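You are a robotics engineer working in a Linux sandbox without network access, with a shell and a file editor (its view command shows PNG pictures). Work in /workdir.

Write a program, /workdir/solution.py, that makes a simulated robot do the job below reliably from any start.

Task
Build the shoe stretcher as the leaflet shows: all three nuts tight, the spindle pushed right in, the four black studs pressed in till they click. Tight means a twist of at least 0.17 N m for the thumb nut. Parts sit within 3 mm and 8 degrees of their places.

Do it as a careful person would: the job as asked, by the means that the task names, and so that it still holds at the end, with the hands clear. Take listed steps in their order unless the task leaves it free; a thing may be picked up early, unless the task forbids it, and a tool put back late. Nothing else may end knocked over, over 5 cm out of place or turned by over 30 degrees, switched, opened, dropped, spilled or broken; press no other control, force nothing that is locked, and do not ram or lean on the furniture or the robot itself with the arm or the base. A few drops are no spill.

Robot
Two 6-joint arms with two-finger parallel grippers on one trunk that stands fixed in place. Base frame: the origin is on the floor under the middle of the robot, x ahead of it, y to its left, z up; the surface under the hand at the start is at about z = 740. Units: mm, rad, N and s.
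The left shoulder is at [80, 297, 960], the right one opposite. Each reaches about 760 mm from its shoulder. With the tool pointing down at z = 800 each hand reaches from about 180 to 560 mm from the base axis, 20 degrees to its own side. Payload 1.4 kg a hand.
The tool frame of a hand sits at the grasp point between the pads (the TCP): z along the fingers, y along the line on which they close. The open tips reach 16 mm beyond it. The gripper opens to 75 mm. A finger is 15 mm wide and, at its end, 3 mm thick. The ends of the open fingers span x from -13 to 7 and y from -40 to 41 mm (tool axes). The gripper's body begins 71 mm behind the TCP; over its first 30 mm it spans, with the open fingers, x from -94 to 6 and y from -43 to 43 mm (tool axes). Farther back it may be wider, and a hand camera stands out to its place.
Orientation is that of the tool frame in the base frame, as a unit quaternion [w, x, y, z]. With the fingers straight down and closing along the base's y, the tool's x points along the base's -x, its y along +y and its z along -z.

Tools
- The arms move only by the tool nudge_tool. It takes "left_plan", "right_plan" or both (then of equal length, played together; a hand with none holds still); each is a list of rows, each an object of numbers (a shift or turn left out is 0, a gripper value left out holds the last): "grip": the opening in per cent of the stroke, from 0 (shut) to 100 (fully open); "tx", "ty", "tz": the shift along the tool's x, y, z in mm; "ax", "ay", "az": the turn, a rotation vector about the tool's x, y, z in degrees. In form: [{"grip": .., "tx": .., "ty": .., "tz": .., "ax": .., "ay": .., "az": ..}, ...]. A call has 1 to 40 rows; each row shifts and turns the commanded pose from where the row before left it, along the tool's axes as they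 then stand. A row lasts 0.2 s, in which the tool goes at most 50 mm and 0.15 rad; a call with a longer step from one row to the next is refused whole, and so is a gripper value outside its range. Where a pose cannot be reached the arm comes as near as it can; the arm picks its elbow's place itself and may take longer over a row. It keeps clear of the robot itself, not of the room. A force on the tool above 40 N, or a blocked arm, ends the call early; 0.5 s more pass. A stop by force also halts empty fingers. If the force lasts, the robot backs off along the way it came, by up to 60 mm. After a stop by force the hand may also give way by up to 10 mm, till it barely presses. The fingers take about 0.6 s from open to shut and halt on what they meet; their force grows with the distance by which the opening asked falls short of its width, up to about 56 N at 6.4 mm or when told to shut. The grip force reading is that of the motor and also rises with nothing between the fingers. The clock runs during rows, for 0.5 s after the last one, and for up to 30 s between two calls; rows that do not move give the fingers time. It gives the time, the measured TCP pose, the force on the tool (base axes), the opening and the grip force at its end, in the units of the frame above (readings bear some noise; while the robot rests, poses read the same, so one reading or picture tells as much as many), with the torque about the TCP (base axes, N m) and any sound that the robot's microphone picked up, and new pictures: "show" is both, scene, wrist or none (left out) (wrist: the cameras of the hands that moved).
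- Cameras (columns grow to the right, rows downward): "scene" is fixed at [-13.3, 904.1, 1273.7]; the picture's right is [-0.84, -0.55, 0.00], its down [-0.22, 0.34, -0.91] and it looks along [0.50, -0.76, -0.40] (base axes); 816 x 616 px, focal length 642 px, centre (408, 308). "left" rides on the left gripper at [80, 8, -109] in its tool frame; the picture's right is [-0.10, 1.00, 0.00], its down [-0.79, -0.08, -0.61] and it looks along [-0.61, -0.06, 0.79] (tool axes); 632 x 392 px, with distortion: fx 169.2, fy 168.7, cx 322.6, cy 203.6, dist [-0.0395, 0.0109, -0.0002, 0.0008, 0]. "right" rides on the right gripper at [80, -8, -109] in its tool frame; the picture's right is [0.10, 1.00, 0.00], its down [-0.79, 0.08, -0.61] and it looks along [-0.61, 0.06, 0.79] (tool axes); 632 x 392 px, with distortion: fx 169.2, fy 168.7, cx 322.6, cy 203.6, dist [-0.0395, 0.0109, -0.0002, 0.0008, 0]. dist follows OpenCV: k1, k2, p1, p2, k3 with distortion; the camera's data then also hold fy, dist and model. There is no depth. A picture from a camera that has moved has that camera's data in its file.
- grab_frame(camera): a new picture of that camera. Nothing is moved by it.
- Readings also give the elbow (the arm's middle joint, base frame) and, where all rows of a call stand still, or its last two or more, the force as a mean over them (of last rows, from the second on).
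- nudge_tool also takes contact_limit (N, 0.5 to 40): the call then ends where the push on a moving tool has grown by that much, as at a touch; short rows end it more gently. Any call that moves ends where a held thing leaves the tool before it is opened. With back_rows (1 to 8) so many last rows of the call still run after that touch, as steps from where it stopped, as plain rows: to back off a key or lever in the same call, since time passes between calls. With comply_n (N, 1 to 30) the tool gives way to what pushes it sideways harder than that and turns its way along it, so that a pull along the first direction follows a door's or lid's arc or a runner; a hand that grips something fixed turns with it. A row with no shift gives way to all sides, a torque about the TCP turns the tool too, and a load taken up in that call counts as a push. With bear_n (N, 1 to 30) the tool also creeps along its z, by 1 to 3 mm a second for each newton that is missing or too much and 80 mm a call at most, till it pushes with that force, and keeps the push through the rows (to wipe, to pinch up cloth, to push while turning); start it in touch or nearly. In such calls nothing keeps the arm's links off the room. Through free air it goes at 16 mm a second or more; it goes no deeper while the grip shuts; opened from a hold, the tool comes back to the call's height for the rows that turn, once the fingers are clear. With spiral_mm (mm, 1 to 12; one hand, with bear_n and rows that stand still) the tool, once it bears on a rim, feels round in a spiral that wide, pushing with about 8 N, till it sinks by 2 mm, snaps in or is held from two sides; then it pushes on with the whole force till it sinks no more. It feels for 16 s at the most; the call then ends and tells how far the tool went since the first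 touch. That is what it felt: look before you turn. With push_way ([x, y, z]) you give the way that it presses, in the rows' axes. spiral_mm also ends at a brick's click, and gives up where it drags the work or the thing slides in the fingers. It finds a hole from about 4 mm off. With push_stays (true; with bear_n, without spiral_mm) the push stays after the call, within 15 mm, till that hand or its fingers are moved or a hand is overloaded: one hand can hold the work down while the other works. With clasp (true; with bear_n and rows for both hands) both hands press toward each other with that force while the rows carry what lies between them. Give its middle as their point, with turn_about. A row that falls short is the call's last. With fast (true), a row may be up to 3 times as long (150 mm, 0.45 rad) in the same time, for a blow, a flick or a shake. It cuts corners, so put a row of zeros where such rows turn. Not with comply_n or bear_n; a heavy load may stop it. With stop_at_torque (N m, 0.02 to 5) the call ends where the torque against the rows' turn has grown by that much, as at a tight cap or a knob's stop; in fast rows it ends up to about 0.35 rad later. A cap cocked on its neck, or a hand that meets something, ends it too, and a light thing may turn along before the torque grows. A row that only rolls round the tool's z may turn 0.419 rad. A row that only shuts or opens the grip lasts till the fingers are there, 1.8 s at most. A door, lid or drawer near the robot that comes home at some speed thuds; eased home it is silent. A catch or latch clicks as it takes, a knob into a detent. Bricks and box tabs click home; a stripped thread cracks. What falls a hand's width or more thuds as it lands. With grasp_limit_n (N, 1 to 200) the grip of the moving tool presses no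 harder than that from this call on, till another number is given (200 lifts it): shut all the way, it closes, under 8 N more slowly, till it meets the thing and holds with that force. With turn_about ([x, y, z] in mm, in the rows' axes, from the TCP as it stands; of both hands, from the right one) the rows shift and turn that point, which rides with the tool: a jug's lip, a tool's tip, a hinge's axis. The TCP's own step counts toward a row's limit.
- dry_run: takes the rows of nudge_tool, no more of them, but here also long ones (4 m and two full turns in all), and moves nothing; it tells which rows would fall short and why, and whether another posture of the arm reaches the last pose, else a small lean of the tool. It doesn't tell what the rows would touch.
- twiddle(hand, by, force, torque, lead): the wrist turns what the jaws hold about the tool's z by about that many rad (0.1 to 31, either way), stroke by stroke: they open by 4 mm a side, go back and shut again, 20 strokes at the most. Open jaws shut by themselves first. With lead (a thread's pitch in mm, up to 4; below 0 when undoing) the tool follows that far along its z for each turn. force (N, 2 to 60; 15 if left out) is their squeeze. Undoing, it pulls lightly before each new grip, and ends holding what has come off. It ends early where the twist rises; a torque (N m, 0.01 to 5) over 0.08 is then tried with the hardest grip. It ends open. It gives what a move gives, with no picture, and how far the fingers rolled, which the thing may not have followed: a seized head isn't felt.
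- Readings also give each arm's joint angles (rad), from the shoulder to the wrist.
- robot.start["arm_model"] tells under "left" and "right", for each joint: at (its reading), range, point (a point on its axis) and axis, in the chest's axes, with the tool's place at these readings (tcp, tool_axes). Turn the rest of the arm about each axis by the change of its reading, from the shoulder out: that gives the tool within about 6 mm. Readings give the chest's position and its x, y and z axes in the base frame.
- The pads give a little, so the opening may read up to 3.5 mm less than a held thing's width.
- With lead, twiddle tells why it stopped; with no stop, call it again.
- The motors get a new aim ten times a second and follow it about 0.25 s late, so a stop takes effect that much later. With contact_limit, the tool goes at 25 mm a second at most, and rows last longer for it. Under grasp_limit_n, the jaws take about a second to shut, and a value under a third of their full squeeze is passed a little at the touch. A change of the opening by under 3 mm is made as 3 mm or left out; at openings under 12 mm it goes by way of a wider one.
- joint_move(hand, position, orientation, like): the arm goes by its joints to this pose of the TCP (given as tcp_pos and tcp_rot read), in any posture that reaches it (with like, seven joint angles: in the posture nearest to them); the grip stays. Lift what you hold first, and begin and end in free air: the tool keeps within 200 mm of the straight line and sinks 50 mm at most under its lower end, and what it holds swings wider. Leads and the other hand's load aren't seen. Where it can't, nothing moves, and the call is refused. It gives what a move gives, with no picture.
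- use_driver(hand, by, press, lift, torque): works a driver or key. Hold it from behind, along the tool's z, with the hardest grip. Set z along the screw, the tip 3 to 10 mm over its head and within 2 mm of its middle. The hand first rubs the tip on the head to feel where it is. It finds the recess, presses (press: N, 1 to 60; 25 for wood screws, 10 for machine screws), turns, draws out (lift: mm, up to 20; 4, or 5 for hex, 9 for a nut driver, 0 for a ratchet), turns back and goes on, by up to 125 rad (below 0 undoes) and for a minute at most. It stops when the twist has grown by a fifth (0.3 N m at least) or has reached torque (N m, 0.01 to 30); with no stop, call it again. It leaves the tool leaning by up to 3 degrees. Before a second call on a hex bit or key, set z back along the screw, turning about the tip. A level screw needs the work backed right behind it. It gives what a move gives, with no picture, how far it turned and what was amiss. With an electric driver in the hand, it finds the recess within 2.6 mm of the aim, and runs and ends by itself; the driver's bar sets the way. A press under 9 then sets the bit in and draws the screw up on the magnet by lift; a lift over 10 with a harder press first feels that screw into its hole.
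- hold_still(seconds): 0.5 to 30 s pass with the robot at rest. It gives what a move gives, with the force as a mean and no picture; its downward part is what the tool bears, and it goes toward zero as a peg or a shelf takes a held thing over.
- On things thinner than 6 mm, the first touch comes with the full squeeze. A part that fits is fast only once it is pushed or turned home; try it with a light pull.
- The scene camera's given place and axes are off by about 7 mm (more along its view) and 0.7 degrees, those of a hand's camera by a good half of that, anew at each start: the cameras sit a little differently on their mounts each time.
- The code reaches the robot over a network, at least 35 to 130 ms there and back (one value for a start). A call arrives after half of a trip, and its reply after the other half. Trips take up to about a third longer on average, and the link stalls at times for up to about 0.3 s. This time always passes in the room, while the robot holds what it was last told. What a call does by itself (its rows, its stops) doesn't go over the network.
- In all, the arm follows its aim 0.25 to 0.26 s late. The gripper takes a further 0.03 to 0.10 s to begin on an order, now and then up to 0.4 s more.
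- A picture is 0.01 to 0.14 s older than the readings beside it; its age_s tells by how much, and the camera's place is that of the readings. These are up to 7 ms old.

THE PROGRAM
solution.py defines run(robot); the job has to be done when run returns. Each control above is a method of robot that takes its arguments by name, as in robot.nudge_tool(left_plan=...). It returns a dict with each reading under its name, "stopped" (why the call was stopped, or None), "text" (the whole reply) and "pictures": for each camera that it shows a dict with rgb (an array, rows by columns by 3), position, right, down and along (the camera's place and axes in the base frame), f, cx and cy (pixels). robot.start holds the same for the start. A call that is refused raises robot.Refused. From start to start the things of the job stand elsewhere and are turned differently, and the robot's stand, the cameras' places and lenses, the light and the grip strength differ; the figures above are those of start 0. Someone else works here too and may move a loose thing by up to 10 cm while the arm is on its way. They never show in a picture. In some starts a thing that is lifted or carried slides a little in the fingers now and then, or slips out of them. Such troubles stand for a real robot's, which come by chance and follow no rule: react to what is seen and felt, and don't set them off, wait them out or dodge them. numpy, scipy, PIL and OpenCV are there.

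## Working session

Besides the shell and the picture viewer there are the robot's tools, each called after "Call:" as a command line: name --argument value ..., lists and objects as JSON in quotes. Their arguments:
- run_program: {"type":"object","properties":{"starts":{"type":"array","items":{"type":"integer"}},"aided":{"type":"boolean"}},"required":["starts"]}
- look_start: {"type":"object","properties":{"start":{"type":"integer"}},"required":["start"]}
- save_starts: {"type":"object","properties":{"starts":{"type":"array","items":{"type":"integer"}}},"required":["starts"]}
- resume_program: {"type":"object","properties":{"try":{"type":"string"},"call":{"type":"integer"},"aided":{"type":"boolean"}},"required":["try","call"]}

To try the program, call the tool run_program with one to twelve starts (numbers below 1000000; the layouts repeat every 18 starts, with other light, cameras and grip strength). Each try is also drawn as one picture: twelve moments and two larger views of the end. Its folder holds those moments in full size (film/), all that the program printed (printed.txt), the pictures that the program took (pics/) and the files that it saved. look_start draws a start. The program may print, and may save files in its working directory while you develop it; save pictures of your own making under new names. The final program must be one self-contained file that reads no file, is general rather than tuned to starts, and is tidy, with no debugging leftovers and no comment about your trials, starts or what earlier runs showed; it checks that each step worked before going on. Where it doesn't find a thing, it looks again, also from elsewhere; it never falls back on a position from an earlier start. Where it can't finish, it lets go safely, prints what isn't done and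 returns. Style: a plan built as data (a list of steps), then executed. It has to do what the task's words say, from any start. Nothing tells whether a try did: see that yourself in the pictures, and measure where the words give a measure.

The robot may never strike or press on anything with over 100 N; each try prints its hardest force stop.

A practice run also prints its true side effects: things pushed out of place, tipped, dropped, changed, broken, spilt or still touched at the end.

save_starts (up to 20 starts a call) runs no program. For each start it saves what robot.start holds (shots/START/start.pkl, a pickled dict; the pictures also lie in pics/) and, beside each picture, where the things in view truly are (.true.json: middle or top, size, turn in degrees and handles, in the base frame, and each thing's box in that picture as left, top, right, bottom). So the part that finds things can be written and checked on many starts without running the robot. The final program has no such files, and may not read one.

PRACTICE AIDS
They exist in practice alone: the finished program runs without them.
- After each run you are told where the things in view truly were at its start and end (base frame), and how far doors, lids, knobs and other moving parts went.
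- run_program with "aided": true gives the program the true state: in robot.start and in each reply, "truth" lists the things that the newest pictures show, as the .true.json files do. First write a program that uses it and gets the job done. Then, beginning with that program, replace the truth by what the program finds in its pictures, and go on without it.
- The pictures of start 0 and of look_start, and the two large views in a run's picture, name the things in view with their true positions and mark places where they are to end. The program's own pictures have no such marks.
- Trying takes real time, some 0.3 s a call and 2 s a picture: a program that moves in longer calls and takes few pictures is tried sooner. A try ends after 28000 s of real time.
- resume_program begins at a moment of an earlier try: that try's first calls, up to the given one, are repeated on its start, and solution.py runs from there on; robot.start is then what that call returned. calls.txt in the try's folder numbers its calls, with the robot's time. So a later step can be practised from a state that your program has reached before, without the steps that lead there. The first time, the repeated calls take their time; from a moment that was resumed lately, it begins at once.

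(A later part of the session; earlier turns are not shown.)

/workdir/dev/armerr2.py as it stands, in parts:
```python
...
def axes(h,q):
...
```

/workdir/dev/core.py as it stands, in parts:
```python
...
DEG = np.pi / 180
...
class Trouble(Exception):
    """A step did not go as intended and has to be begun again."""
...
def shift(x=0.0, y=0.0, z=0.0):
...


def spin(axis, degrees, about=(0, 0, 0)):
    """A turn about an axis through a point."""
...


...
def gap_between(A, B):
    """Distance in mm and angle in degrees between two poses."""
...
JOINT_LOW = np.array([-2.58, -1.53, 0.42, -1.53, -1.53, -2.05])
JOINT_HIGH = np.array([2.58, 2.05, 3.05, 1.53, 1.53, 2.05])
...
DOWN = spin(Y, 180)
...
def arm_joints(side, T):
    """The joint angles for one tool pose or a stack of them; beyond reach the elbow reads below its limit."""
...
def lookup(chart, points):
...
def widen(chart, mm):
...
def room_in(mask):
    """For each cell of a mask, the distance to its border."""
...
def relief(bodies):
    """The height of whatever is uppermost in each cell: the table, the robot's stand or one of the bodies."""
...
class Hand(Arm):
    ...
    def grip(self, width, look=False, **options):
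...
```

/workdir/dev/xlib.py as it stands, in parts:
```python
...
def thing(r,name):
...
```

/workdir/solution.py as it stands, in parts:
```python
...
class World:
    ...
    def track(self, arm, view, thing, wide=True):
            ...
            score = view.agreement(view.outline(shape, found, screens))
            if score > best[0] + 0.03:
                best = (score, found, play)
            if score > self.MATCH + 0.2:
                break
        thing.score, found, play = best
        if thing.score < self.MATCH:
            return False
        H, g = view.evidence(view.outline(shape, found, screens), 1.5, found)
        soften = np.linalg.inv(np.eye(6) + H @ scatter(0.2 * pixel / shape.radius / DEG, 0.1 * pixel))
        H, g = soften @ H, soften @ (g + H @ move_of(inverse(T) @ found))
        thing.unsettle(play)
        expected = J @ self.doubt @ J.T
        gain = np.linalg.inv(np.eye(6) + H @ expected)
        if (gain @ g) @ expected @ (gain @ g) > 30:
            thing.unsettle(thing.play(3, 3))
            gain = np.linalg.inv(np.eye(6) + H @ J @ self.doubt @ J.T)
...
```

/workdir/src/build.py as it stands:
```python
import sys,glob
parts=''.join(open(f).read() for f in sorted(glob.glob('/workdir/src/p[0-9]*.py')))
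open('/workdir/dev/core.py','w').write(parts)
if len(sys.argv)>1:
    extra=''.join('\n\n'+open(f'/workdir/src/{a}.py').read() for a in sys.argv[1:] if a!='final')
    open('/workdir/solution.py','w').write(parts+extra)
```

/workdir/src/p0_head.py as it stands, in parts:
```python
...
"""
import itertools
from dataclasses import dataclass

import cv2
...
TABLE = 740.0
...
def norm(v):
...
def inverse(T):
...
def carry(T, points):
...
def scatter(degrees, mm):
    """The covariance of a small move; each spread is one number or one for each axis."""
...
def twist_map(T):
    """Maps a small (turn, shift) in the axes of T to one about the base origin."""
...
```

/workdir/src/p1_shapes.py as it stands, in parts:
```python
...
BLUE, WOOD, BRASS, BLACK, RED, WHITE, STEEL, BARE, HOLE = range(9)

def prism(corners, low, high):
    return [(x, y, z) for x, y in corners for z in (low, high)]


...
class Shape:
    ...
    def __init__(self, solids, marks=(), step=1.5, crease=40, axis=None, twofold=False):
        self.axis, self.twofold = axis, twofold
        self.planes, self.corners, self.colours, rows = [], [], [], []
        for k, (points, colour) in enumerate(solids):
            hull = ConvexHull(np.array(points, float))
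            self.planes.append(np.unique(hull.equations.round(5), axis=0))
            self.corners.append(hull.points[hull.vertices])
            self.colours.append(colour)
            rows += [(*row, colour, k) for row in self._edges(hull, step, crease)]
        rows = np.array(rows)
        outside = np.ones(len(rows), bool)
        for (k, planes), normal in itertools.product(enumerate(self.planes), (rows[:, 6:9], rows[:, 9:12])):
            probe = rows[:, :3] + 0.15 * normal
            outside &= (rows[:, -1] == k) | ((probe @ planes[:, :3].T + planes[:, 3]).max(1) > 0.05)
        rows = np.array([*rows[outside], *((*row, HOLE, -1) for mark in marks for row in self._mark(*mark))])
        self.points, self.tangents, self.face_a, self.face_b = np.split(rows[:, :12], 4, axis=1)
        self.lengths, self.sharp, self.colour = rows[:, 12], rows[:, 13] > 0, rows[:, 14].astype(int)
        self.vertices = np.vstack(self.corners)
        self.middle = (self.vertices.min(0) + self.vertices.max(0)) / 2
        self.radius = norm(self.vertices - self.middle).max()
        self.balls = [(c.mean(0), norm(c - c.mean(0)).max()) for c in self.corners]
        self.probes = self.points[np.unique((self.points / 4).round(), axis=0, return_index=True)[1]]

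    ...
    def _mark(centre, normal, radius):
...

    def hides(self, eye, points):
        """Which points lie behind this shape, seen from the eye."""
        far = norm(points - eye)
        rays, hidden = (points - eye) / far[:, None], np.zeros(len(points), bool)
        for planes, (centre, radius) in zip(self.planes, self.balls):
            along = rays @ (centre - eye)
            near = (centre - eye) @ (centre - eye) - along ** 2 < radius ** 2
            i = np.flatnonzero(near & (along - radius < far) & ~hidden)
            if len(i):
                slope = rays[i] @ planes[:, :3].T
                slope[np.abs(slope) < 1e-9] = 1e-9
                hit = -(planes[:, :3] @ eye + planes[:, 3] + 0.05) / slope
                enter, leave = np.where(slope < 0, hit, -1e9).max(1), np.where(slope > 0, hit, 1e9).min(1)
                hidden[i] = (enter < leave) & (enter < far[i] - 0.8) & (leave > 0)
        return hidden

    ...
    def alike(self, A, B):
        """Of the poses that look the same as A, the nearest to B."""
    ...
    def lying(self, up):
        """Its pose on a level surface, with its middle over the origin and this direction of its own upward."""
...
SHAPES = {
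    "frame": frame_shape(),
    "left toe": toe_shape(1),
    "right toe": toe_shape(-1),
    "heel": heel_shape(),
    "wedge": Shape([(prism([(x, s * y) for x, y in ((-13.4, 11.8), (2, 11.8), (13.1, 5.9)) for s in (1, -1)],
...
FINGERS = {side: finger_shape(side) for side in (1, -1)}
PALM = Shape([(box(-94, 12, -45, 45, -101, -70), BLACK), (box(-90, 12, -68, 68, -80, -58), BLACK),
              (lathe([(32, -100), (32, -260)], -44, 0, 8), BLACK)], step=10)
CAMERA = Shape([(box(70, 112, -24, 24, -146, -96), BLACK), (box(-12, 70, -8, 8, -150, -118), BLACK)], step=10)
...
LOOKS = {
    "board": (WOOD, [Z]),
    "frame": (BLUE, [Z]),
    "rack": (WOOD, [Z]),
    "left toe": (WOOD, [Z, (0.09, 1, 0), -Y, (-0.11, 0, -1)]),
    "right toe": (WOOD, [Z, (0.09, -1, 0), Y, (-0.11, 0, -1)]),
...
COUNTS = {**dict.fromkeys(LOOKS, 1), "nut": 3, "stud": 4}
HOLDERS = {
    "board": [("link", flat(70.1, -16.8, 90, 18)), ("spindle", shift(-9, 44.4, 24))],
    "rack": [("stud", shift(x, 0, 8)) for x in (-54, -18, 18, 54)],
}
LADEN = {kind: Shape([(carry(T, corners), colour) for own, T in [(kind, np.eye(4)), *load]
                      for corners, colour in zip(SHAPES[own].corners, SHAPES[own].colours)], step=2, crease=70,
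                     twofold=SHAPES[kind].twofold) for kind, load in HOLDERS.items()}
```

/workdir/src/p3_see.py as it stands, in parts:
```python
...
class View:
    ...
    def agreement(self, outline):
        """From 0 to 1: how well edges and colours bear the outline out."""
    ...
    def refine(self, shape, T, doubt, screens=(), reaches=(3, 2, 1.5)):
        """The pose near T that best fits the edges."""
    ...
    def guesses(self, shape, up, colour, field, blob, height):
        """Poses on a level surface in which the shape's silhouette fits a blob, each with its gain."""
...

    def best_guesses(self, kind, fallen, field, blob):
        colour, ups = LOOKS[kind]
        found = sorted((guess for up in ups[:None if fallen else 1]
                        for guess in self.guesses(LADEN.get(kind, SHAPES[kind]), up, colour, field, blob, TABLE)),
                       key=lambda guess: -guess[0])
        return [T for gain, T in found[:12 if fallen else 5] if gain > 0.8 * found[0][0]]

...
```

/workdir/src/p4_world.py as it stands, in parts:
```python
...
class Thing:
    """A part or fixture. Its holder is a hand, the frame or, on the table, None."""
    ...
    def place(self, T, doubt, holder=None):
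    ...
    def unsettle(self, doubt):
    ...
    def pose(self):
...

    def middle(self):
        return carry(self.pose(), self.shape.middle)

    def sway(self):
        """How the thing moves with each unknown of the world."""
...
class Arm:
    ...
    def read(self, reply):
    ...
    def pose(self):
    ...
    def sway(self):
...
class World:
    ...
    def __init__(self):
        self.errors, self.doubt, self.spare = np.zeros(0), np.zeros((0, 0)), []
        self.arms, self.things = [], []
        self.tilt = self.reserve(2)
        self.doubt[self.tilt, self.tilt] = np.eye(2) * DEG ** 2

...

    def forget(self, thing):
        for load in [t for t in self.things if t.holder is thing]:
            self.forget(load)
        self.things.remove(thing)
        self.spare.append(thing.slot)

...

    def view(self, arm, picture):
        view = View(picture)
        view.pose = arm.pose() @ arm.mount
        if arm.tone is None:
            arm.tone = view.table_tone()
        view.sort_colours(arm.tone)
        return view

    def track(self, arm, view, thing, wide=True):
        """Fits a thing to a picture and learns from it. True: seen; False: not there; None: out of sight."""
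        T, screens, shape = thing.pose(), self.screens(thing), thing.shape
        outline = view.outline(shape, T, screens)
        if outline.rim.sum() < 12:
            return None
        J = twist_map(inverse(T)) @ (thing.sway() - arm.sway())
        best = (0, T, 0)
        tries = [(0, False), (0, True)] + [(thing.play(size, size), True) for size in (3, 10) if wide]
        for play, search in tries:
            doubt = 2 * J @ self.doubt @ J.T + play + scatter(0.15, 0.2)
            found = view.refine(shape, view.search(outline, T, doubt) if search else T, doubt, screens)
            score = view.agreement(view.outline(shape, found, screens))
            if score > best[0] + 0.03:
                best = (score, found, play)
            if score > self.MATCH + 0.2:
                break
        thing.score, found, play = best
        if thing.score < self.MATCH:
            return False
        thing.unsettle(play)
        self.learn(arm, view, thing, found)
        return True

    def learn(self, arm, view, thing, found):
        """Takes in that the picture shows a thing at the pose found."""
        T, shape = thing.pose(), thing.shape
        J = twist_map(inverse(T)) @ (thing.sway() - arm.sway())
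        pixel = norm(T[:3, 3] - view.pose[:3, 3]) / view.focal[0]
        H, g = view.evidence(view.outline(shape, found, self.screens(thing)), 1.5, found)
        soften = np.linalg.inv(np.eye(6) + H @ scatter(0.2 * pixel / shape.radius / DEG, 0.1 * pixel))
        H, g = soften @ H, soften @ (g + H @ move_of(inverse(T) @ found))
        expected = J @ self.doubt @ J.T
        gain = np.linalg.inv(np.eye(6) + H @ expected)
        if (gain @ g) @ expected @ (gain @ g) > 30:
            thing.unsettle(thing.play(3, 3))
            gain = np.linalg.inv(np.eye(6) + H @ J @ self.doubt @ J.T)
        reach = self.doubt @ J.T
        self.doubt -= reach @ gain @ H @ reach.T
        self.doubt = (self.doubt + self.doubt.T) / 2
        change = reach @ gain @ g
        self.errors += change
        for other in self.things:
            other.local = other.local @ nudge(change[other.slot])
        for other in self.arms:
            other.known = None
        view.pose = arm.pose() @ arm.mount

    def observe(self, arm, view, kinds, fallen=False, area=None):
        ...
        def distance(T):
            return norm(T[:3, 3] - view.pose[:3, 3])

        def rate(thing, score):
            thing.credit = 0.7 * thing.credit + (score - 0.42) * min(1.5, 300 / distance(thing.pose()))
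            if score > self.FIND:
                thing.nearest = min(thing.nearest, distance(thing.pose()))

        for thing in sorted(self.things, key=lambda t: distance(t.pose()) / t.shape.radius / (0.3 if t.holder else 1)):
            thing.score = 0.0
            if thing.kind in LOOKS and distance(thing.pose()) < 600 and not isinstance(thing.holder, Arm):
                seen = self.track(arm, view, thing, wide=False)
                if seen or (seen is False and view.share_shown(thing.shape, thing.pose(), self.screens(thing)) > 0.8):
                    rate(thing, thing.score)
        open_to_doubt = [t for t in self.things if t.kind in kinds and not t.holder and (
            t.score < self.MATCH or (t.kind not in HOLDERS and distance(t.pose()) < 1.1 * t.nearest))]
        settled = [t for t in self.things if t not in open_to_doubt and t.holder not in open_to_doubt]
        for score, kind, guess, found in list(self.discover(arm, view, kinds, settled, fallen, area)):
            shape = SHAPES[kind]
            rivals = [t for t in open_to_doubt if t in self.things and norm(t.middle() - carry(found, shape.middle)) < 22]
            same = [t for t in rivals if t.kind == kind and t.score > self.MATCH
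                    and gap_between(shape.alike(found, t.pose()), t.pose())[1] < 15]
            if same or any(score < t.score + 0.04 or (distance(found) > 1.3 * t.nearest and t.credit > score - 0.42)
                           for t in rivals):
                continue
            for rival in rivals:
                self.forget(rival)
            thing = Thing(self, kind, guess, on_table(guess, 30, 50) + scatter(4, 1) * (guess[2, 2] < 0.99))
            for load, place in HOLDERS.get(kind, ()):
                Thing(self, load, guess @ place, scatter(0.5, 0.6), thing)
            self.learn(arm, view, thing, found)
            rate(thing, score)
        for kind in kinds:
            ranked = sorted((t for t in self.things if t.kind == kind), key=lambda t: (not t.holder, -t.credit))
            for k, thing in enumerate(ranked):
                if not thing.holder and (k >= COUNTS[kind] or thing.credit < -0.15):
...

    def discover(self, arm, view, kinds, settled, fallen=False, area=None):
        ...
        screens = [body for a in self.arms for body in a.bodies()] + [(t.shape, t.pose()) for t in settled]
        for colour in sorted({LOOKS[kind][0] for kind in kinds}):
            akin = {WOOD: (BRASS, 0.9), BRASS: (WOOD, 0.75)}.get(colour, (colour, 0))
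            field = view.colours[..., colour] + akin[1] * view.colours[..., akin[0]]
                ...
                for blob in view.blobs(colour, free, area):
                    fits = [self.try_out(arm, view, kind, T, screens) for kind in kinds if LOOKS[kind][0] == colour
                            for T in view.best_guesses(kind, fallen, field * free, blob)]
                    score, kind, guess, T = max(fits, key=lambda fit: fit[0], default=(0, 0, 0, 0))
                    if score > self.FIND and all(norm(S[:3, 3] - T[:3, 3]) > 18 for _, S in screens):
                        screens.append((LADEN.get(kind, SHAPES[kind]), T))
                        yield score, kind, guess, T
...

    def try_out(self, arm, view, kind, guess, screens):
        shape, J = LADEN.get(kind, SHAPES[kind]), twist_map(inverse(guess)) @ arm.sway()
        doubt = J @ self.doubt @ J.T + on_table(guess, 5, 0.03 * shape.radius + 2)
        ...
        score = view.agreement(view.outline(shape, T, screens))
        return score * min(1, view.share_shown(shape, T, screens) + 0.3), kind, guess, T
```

View /workdir/w/a.png

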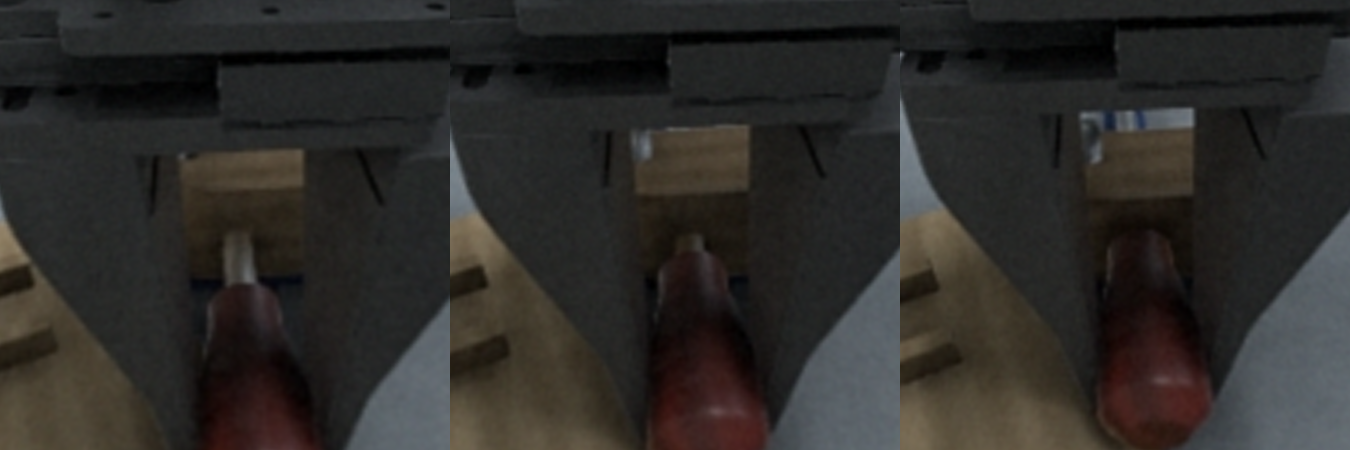

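View /workdir/w/leaf.png

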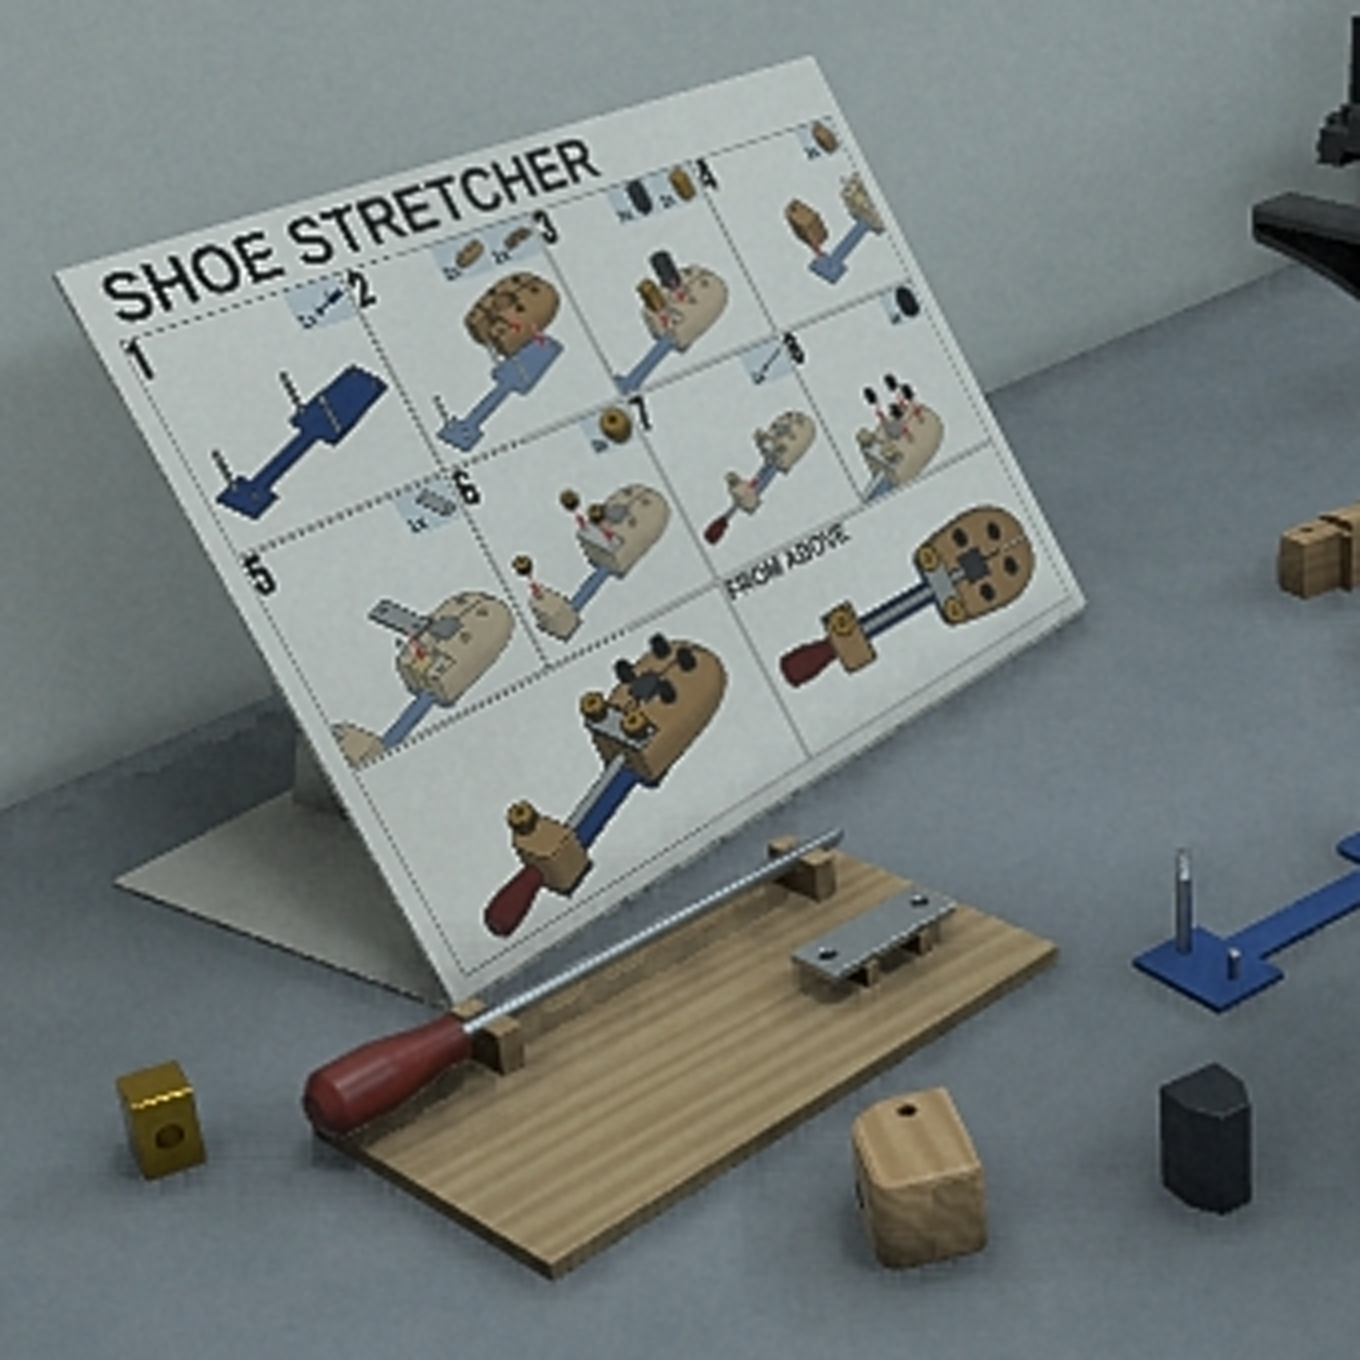

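```bash
cd /workdir/src; export OMP_NUM_THREADS=1 OPENBLAS_NUM_THREADS=1
python - <<'E'
def sub(f,old,new,n=1):
    s=open(f).read(); assert old in s,(f,old); open(f,'w').write(s.replace(old,new))
sub('p0_head.py','import itertools\nfrom dataclasses import dataclass\n','import copy\nimport itertools\nfrom dataclasses import dataclass\nfrom functools import cached_property\n')
sub('p1_shapes.py','''        rows = np.array([*rows[outside], *((*row, HOLE, -1) for mark in marks for row in self._mark(*mark))])
        self.points,''','''        self._take(np.array([*rows[outside], *((*row, HOLE, -1) for mark in marks for row in self._mark(*mark))]))

    def _take(self, rows):
        self.rows = rows
        self.points,''')
sub('p1_shapes.py','''    def hides(self, eye''','''    def laden(self, load):
        """This shape joined with others, given as (kind, pose) pairs."""
        if not load:
            return self
        whole, rows = copy.copy(self), [self.rows]
        for kind, T in load:
            part = SHAPES[kind]
            whole.planes = whole.planes + [planes @ inverse(T) for planes in part.planes]
            whole.corners = whole.corners + [carry(T, corners) for corners in part.corners]
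            whole.colours = whole.colours + part.colours
            rows.append(np.c_[carry(T, part.points), part.rows[:, 3:12] @ np.kron(np.eye(3), T[:3, :3].T),
                              part.rows[:, 12:]])
        whole._take(np.vstack(rows))
        return whole

    def hides(self, eye''')
s=open('p1_shapes.py').read(); s=s[:s.index('LADEN = {')].replace('HOLDERS = {\n','HOLDERS = {\n    "frame": [],\n'); open('p1_shapes.py','w').write(s)
sub('p3_see.py','''    def best_guesses(self, kind, fallen, field, blob):
        colour, ups = LOOKS[kind]
        found = sorted((guess for up in ups[:None if fallen else 1]
                        for guess in self.guesses(LADEN.get(kind, SHAPES[kind]), up, colour, field, blob, TABLE)),
                       key=lambda guess: -guess[0])''','''    def best_guesses(self, kind, shape, fallen, field, blob):
        colour, ups = LOOKS[kind]
        found = sorted((guess for up in ups[:None if fallen else 1]
                        for guess in self.guesses(shape, up, colour, field, blob, TABLE)), key=lambda guess: -guess[0])''')
s=open('p4_world.py').read()
a=s.index("    def forget(self, thing):"); b=s.index("    def view(self, arm, picture):")
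s=s[:a]+'''    def named(self, kind):
        return [thing for thing in self.things if thing.kind == kind]

    def forget(self, thing):
        if thing.kind in HOLDERS and len(self.named(thing.kind)) == 1:
            self.loads[thing.kind] = thing.load()
        for rider in thing.riders():
            self.forget(rider)
        self.things.remove(thing)
        self.spare.append(thing.slot)

    def bodies(self, but=None):
        return [(thing.shape, thing.pose()) for thing in self.things if not but or but not in (thing, thing.holder)]

    def screens(self, but=None):
        return [body for arm in self.arms for body in arm.bodies()] + self.bodies(but)

'''+s[b:]
a=s.index("    def track(self"); b=s.index("    def learn(self")
s=s[:a]+'''    def track(self, arm, view, thing, plays=(3, 10)):
        """Fits a thing to a picture and learns from it. True: seen; False: not there; None: out of sight."""
        T, screens, shape = thing.pose(), self.screens(thing), thing.shape.laden(thing.load())
        outline = view.outline(shape, T, screens)
        if outline.rim.sum() < 12:
            return None
        J = twist_map(inverse(T)) @ (thing.sway() - arm.sway())
        best = (0, T, 0)
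        for play, search in [(0, False), (0, True)] + [(thing.play(size, size), True) for size in plays]:
            doubt = 2 * J @ self.doubt @ J.T + play + scatter(0.15, 0.2)
            found = view.refine(shape, view.search(outline, T, doubt) if search else T, doubt, screens)
            score = view.agreement(view.outline(shape, found, screens))
            if score > best[0] + 0.03:
                best = (score, found, play)
            if score > self.MATCH + 0.2:
                break
        thing.score, found, play = best
        if thing.score < self.MATCH:
            return False
        thing.unsettle(play)
        self.learn_laden(arm, view, thing, found)
        return True

    def choose(self, arm, view, thing, poses, doubt):
        """Puts a thing at that one of the poses which the picture bears out best; False if it bears out none."""
        screens, shape = self.screens(thing), thing.shape.laden(thing.load())
        fits = [view.refine(shape, view.search(view.outline(shape, T, screens), T, doubt, 4, 150), doubt, screens)
                for T in poses]
        scores = [view.agreement(view.outline(shape, T, screens)) for T in fits]
        best = int(np.argmax(scores - 0.03 * (np.arange(len(fits)) > 0)))
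        thing.score = scores[best]
        if thing.score > self.MATCH:
            thing.place(poses[best], doubt, thing.holder)
            self.learn_laden(arm, view, thing, fits[best])
        return thing.score > self.MATCH

    def learn_laden(self, arm, view, thing, found):
        """Learns from a thing and from the best seen of those that ride on it."""
        if not thing.riders():
            return self.learn(arm, view, thing, found)
        moved, fits = found @ inverse(thing.pose()), []
        for member in [thing, *thing.riders()]:
            screens = [body for a in self.arms for body in a.bodies()]
            screens += [(t.shape, moved @ t.pose() if thing in (t, t.holder) else t.pose())
                        for t in self.things if t is not member]
            T = view.refine(member.shape, moved @ member.pose(), scatter(0.4, 0.5), screens, (1.5, 1.5))
            outline = view.outline(member.shape, T, screens)
            if view.agreement(outline) > self.MATCH:
                fits.append((-outline.rim.sum(), len(fits), member, inverse(view.pose) @ T))
        for _, _, member, seen in sorted(fits)[:4]:
            self.learn(arm, view, member, view.pose @ seen)

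'''+s[b:]
s=s.replace("view.outline(shape, found, self.screens(thing)), 1.5, found)","view.outline(shape, found, screens), 1.5, found)")
s=s.replace("""        pixel = norm(T[:3, 3] - view.pose[:3, 3]) / view.focal[0]
""","""        pixel = norm(T[:3, 3] - view.pose[:3, 3]) / view.focal[0]
        screens = self.screens(thing) + [(rider.shape, found @ rider.local) for rider in thing.riders()]
""")
s=s.replace('''    def middle(self):
        return carry''','''    def riders(self):
        return [thing for thing in self.world.things if thing.holder is self]

    def load(self):
        return [(rider.kind, rider.local) for rider in self.riders()]

    def middle(self):
        return carry''')
s=s.replace("self.arms, self.things = [], []","self.arms, self.things, self.loads = [], [], dict(HOLDERS)")
s=s.replace("""/ t.shape.radius / (0.3 if t.holder else 1)):""","""/ t.shape.radius):""")
s=s.replace("""if thing.kind in LOOKS and distance(thing.pose()) < 600 and not isinstance(thing.holder, Arm):
                seen = self.track(arm, view, thing, wide=False)""","""if thing.kind in LOOKS and distance(thing.pose()) < 600 and not thing.holder:
                seen = self.track(arm, view, thing, ())""")
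s=s.replace("""            for load, place in HOLDERS.get(kind, ()):
                Thing(self, load, guess @ place, scatter(0.5, 0.6), thing)
            self.learn(arm, view, thing, found)""","""            for load, place in self.loads.get(kind, ()):
                Thing(self, load, guess @ place, scatter(0.5, 0.6), thing)
            self.learn(arm, view, thing, found)""")
s=s.replace("ranked = sorted((t for t in self.things if t.kind == kind), key","ranked = sorted(self.named(kind), key")
s=s.replace("""        for colour in sorted({LOOKS[kind][0] for kind in kinds}):
            akin = {WOOD: (BRASS, 0.9), BRASS: (WOOD, 0.75)}.get(colour, (colour, 0))""","""        shapes = {kind: SHAPES[kind].laden(self.loads.get(kind)) for kind in kinds}
        for colour in sorted({LOOKS[kind][0] for kind in kinds}):
            akin = {WOOD: (BRASS, 0.9), BRASS: (WOOD, 0.75), BLUE: (WOOD, bool(self.loads["frame"]))}.get(colour, (0, 0))""")
s=s.replace("""fits = [self.try_out(arm, view, kind, T, screens) for kind in kinds if LOOKS[kind][0] == colour
                            for T in view.best_guesses(kind, fallen, field * free, blob)]
                    score, kind, guess, T = max""","""fits = [(*self.try_out(arm, view, shape, T, screens), kind, T) for kind, shape in shapes.items()
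                            if LOOKS[kind][0] == colour
                            for T in view.best_guesses(kind, shape, fallen, field * free, blob)]
                    score, T, kind, guess = max""")
s=s.replace("screens.append((LADEN.get(kind, SHAPES[kind]), T))","screens.append((shapes[kind], T))")
s=s.replace("""    def try_out(self, arm, view, kind, guess, screens):
        shape, J = LADEN.get(kind, SHAPES[kind]), twist_map""","""    def try_out(self, arm, view, shape, guess, screens):
        J = twist_map""")
s=s.replace("+ 0.3), kind, guess, T","+ 0.3), T")
open('p4_world.py','w').write(s)
E
grep -n "LADEN\|wide" p*.py; python build.py; cd ../dev; (python det3.py 0 1 2 3 4 5 > ../w/a.txt &  python det3.py 6 7 8 9 10 11 > ../w/b.txt; wait); cat ../w/a.txt ../w/b.txt | sed -e 's/ stu[0-9]*\/0//g' -e 's/ nut[0-9]*\/0//g'
```

```text
p5_site.py:15:def widen(chart, mm):
p7_hand.py:86:            world.track(self, self.view, thing, wide=False)
0 15s  fra6/0 lef5/0 rig5/1 bea8/11 wed5/1 hee5/0 lin7/0 spi6/0 boa6/0 rac4/1
1 14s  fra11/0 lef9/1 rig9/0 bea11/0 wed11/1 hee11/0 lin13/0 spi14/0 rac9/0 boa13/0
2 20s  fra3/0 lef4/1 rig4/1 bea1/1 wed3/1 hee4/0 lin3/0 spi3/0 rac2/1 boa4/0
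3 15s  fra7/1 lef7/0 rig7/0 bea9/5 wed8/0 hee8/0 lin9/0 spi8/1 rac6/0 boa8/0
4 19s  fra2/1 lef8/1 rig3/1 bea9/2 wed3/2 hee10/1 lin4/1 spi5/1 rac6/1 boa5/1
5 18s  fra11/0 lef11/0 rig11/0 !bearing wed9/2 hee8/1 lin10/1 spi9/0 boa9/1 rac11/0
6 14s  fra11/1 lef14/1 rig13/0 bea10/1 wed7/1 hee8/0 lin8/1 spi8/1 rac12/1 boa8/1
7 15s  fra7/0 lef9/0 rig9/1 bea4/2 wed4/0 hee7/1 lin7/0 spi7/0 rac8/1 boa7/0
8 12s  fra2/0 lef4/0 rig4/0 bea1/2 wed1/0 hee1/0 lin2/0 spi1/0 boa1/0 rac3/1
9 15s  fra9/2 lef9/1 rig9/1 bea8/2 wed7/1 hee10/1 lin12/1 spi13/1 boa13/1 rac5/1
10 15s  fra3/0 lef4/0 rig2/0 bea4/2 wed4/0 hee5/1 lin4/0 spi5/0 rac2/0 boa5/0
11 16s  fra9/0 lef11/1 rig10/1 bea6/1 wed4/3 hee8/0 lin5/1 spi6/1 rac9/1 boa5/1
```

```bash
cd /workdir/src; export OMP_NUM_THREADS=1 OPENBLAS_NUM_THREADS=1
cat > p6_plan.py <<'E'


# ---------------------------------------------------------------- planning

def thin(points, mm):
    return points[np.unique((points / mm).round(), axis=0, return_index=True)[1]]


FINGER_PROBES = np.vstack([np.vstack([thin(shape.points[shape.points[:, 2] > -8], 5),
                                      thin(shape.points[shape.points[:, 2] <= -8], 14)]) for shape in FINGERS.values()])
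FINGER_SIDES = np.sign(FINGER_PROBES[:, 1] - 1e-6 + 2e-6 * (np.arange(len(FINGER_PROBES)) < len(thin(
    FINGERS[1].points[FINGERS[1].points[:, 2] > -8], 5)) + len(thin(FINGERS[1].points[FINGERS[1].points[:, 2] <= -8], 14))))
E
cat > p6_plan.py <<'E'


# ---------------------------------------------------------------- planning

FINGER_PROBES = np.vstack([thin(FINGERS[1].points[FINGERS[1].points[:, 2] > -8], 5), thin(FINGERS[1].points, 16)])
BODY_PROBES = thin(np.vstack([PALM.points, CAMERA.points]), 30)
PAD_PROBES = np.array([(x, 0, z) for z in range(-12, 16, 3) for x in np.linspace(7, -6.7 - 0.75 * (14.5 - z), 5)])
JOINT_MARGIN = np.array([0.1, 0.1, 0.15, 0.06, 0.06, 0.1])
HOVER, STOP_COST = 45, 2.0


def finger_probes(opening):
    one = FINGER_PROBES + np.asarray(opening)[..., None, None] * Y / 2
    return np.concatenate([one, one * (1, -1, 1)], axis=-2)


def carry_each(poses, points):
    return points @ poses[..., :3, :3].swapaxes(-1, -2) + poses[..., None, :3, 3]


class Terrain:
    """Height maps of the work area: as it is, and widened by a small and a large margin."""

    def __init__(self, bodies):
        chart = relief(bodies)
        self.charts = [chart, widen(chart, 2.5), widen(chart, 10)]

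    def depth(self, margin, poses, points):
        """How far the points, carried by each of the poses, reach into the terrain."""
        points = carry_each(poses, points)
        return (lookup(self.charts[margin], points) - points[..., 2]).max(-1)

    def cost(self, margin, tools, openings):
        """Infinite where the hand would touch something, and small where it would come close."""
        fingers = finger_probes(openings)
        blocked = (self.depth(margin, tools, fingers) > 0) | (self.depth(2, tools, BODY_PROBES) > -3)
        return np.where(blocked, np.inf, 0.4 * (self.depth(margin + 1, tools, fingers) > 0))


def reach_cost(arm, tools):
    """Infinite where the arm cannot take the tool, and small where a joint is near its limit."""
    q = arm_joints(arm.side, tools) - arm.world.errors[arm.slot][:6]
    slack = np.minimum(q - JOINT_LOW, JOINT_HIGH - q) - JOINT_MARGIN
    return np.where(slack.min(-1) < 0, np.inf, 0.5 * (np.clip(1 - slack / 0.25, 0, 1) ** 2).sum(-1))


@dataclass
class Pinch:
    """Where the fingers can close on a part: the point between them, and the direction in which they close."""
    point: tuple
    across: np.ndarray
    width: float
    cost: float = 0.0
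    fits: bool = True


def toe_pinches(side):
    return [Pinch((-52, 0.5 * side, 19), Y, 24.1), Pinch((-58, -0.3 * side, 25), Y, 22.4, 0.5),
            Pinch((-9, 4.3 * side, 25), Y, 27.7, 0.8, False), Pinch((22, -0.5 * side, 17), Y, 40.7, 0.4, False),
            Pinch((44, -4 * side, 11), Y, 33.8, 1.5, False)]


PINCHES = {
    "frame": [Pinch((27, 0, 40), Y, 53.8), Pinch((-3, 0, 3.3), Y, 17.9), Pinch((-50, 0, 3.3), Y, 17.9, 1.0)]
    + [Pinch((27, y, 40), spin(Z, yaw)[:3, 0], 5.8, 1.0) for y in (24, -24) for yaw in range(0, 180, 30)],
    "left toe": toe_pinches(1),
    "right toe": toe_pinches(-1),
    "heel": [Pinch((0, 0, 20), X, 35.2), Pinch((6, 0, 20), Y, 49.2, 0.3)],
    "wedge": [Pinch((-5, 0, 34.2), Y, 23.6), Pinch((-5, 0, 24), Y, 23.6, 0, False), Pinch((0, 0, 24), X, 26.5, 0.5, False)],
    "bearing": [Pinch((0, 0, 26.6), Y, 19.6), Pinch((0, 0, 26.6), X, 21.6, 0.3),
                Pinch((0, 0, 15), Y, 19.6, 0, False), Pinch((0, 0, 15), X, 21.6, 0, False)],
    "link": [Pinch((0, 0, 3), X, 23.6), Pinch((0, 0, 3), Y, 63.8, 0.8)],
    "nut": [Pinch((0, 0, 10.5), Y, 22.6)],
    "stud": [Pinch((0, 0, 14), Y, 15.6)],
    "spindle": [Pinch((-15, 0, -2), Y, 7.7), Pinch((20, 0, -2), Y, 7.7, 0.5, False),
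                Pinch((60, 0, -2), Y, 7.7, 1.5, False)],
}
HANDLE = Pinch((-104, 0, -5), Y, 24.4)
SKEWS = list(itertools.product(range(-45, 46, 15), range(-30, 31, 15)))


def combine(*choices):
    """All products of one pose from each list of (pose, cost) choices, with the sums of their costs."""
    poses, costs = np.eye(4)[None], np.zeros(1)
    for options in choices:
        poses = (poses[:, None] @ np.array([T for T, _ in options])).reshape(-1, 4, 4)
        costs = np.add.outer(costs, [cost for _, cost in options]).ravel()
    return poses, costs


def grips_on(kind, pinches, tilts=range(-180, 180, 15), skews=((0, 0),)):
    """Tool poses in a part's axes. A skewed grip is turned and leant off the square one that it closes to."""
    shape, grips = SHAPES[kind], []
    twins = shape.twins()[:12] if shape.axis is Z else shape.twins() if shape.axis is X else [np.eye(4)]
    rest = ([(spin(Z, 0), 0), (spin(Z, 180), 0)], [(shift(z=-10), 0), (shift(z=-13.5), 0.6)])
    tilts = [(spin(Y, tilt), 0) for tilt in tilts]
    for pinch in pinches:
        at = [(twin @ pose(pinch.point), pinch.cost) for twin in twins]
        facing = [(pose(turn=Rotation.align_vectors([pinch.across], [Y])[0].as_matrix()) @ DOWN, 0)]
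        square, _ = combine(at, facing, tilts, *rest)
        pads = carry_each(square, np.vstack([PAD_PROBES + s * (pinch.width / 2 + 1.5) * Y for s in (1, -1)]))
        free = ~np.any([(pads @ planes[:, :3].T + planes[:, 3]).max(-1).min(-1) < 0 for planes in shape.planes], axis=0)
        for yaw, lean in skews:
            tools, costs = combine(at, [(spin(Z, yaw), (yaw / 25) ** 2)], facing, tilts,
                                   [(spin(X, lean), (lean / 15) ** 2)], *rest)
            grips += [(tools[k], square[k], pinch.width, costs[k], pinch.fits) for k in np.flatnonzero(free)]
    return np.rec.array(grips, dtype=[("tool", float, (4, 4)), ("square", float, (4, 4)), ("width", float),
                                      ("cost", float), ("fits", bool)])


class Routes:
    """The ways to bring a thing to a goal, at once or by way of stops on the table.

    A goal is a list of poses that the thing passes in one grip; without goals, any stop will do that leaves it upright.
    """

    def __init__(self, job, thing, goals):
        self.job, self.thing, self.goals = job, thing, goals
        self.terrain = job.terrain(but=thing)
        self.grips = grips_on(thing.kind, PINCHES[thing.kind])

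    def costs(self, T, grips, terrain, margin, spare, strict=30):
        """For each hand and each grip, the cost of holding the thing at a pose."""
        tools = T @ grips.tool
        slant = np.arccos(np.clip(-tools[:, 2, 2], -1, 1)) / DEG
        costs = np.full((2, len(tools)), np.inf)
        use = np.flatnonzero(slant < 66)
        for k, hand in enumerate(self.job.hands):
            costs[k, use] = np.maximum(reach_cost(hand, tools[use]), reach_cost(hand, shift(z=30) @ tools[use]))
        use = np.flatnonzero(np.isfinite(costs).any(0))
        costs[:, use] += terrain.cost(margin, tools[use], np.minimum(grips.width[use] + spare, 75))
        return costs + 0.5 * (slant / strict) ** 2

    def to_goals(self, grips):
        """For each goal, hand and grip, the cost of finishing there."""
        if not self.goals:
            return np.full((1, 2, len(grips)), np.inf)
        costs = [np.max([self.costs(T, grips, self.terrain, 0, 7, 15) for T in goal], axis=0) for goal in self.goals]
        return np.where(grips.fits, costs, np.inf)

    def to_stops(self, grips):
        return np.array([self.costs(T, grips, self.terrain, 1, 14) for T in self.stops]) + self.stop_costs[:, None, None]

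    @cached_property
    def free_places(self):
        shape, ups = self.thing.shape, LOOKS[self.thing.kind][1]
        if self.thing.kind != "stud" and self.thing.pose()[2, :3] @ ups[0] > 0.8:
            ups = ups[:1]
        room = np.minimum(room_in((self.terrain.charts[0] <= TABLE) & ~self.job.reserved), self.job.table - 15)
        spots, places = np.mgrid[260:540:10, -330:331:10].reshape(2, -1).T, []
        for (k, up), yaw in itertools.product(enumerate(ups), range(0, 360, 30)):
            rest = spin(Z, yaw) @ shape.lying(up)
            clear = lookup(room, spots[:, None] + thin(carry(rest, shape.probes)[:, :2], 8)).min(1)
            for anchor in ((420, 220), (420, -220), (340, 0)):
                best = np.argmax(np.minimum(clear, 40) - 0.15 * norm(spots - anchor) - 99 * (clear < 10))
                if clear[best] >= 10:
                    places.append((shift(*spots[best], TABLE) @ rest, max(0, 1 - clear[best] / 35), k == 0))
        if not places:
            raise Trouble(f"there is no free place for the {self.thing.kind}")
        return [np.array(column) for column in zip(*places)]

    stops = property(lambda self: self.free_places[0])
    stop_costs = property(lambda self: self.free_places[1])

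    @cached_property
    def onward(self):
        """For each stop, the cost from there on; for each hand and grip, the same while it holds the thing."""
        at_stops, holding = self.to_stops(self.grips), self.to_goals(self.grips).min(0)
        for _ in range(3):
            from_stop = (at_stops + holding + self.grips.cost).min((1, 2)) + STOP_COST
            from_stop[self.free_places[2] & (not self.goals)] = 0
            holding = np.minimum(holding, (at_stops + from_stop[:, None, None]).min(0))
        return from_stop, holding

    def first(self):
        """The hand, the grip and the opening with which to begin."""
        T, terrain = self.thing.pose(), self.job.terrain()

        def best(grips, spares, later):
            costs = np.array([self.costs(T, grips, terrain, 1, spare) + 0.25 * k for k, spare in enumerate(spares)])
            costs += later + grips.cost
            k, side, index = np.unravel_index(np.argmin(costs + self.job.whim(costs.shape[1:])), costs.shape)
            return costs[k, side, index], self.job.hands[side], grips[index], min(grips.width[index] + spares[k], 75)

        cost, *choice = best(self.grips, (24, 16, 10), self.to_goals(self.grips).min(0))
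        if cost > STOP_COST:
            cost, *choice = best(self.grips, (24, 16, 10), self.onward[1])
        if np.isinf(cost) and np.isfinite(self.onward[0]).any():
            cost, *choice = best(grips_on(self.thing.kind, PINCHES[self.thing.kind], range(-55, 56, 5), SKEWS), (50, 30), 0)
        if np.isinf(cost):
            raise Trouble(f"there is no way to bring the {self.thing.kind}")
        return choice

    def next(self, hand, grip):
        """Where to take the thing, as it now lies in the hand: a goal, or a stop with None for the goal."""
        held, side = np.rec.array([grip]), self.job.hands.index(hand)
        held.tool[0] = inverse(self.thing.local)
        held.fits[0] &= np.all(np.array(gap_between(held.tool[0], self.thing.shape.alike(
            inverse(grip.square), self.thing.local) @ np.eye(4))) >= 0)
        direct = self.to_goals(held)[:, side, 0]
        if direct.min() > STOP_COST:
            by_stop = self.to_stops(held)[:, side, 0] + self.onward[0]
            if by_stop.min() < direct.min():
                return None, self.stops[by_stop.argmin()]
        if np.isinf(direct.min()):
            raise Trouble(f"there is nowhere to take the {self.thing.kind}")
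        return self.goals[direct.argmin()], None
E
python - <<'E'
def sub(f,old,new,n=1):
    s=open(f).read(); assert old in s,(f,old); open(f,'w').write(s.replace(old,new))
sub('p6_plan.py','''        held.fits[0] &= np.all(np.array(gap_between(held.tool[0], self.thing.shape.alike(
            inverse(grip.square), self.thing.local) @ np.eye(4))) >= 0)
''','')
sub('p1_shapes.py','self.probes = self.points[np.unique((self.points / 4).round(), axis=0, return_index=True)[1]]','self.probes = thin(self.points, 4)')
sub('p1_shapes.py','''def prism(''','''def thin(points, mm):
    return points[np.unique((points / mm).round(), axis=0, return_index=True)[1]]


def prism(''')
E
```

```text
(no output)
```

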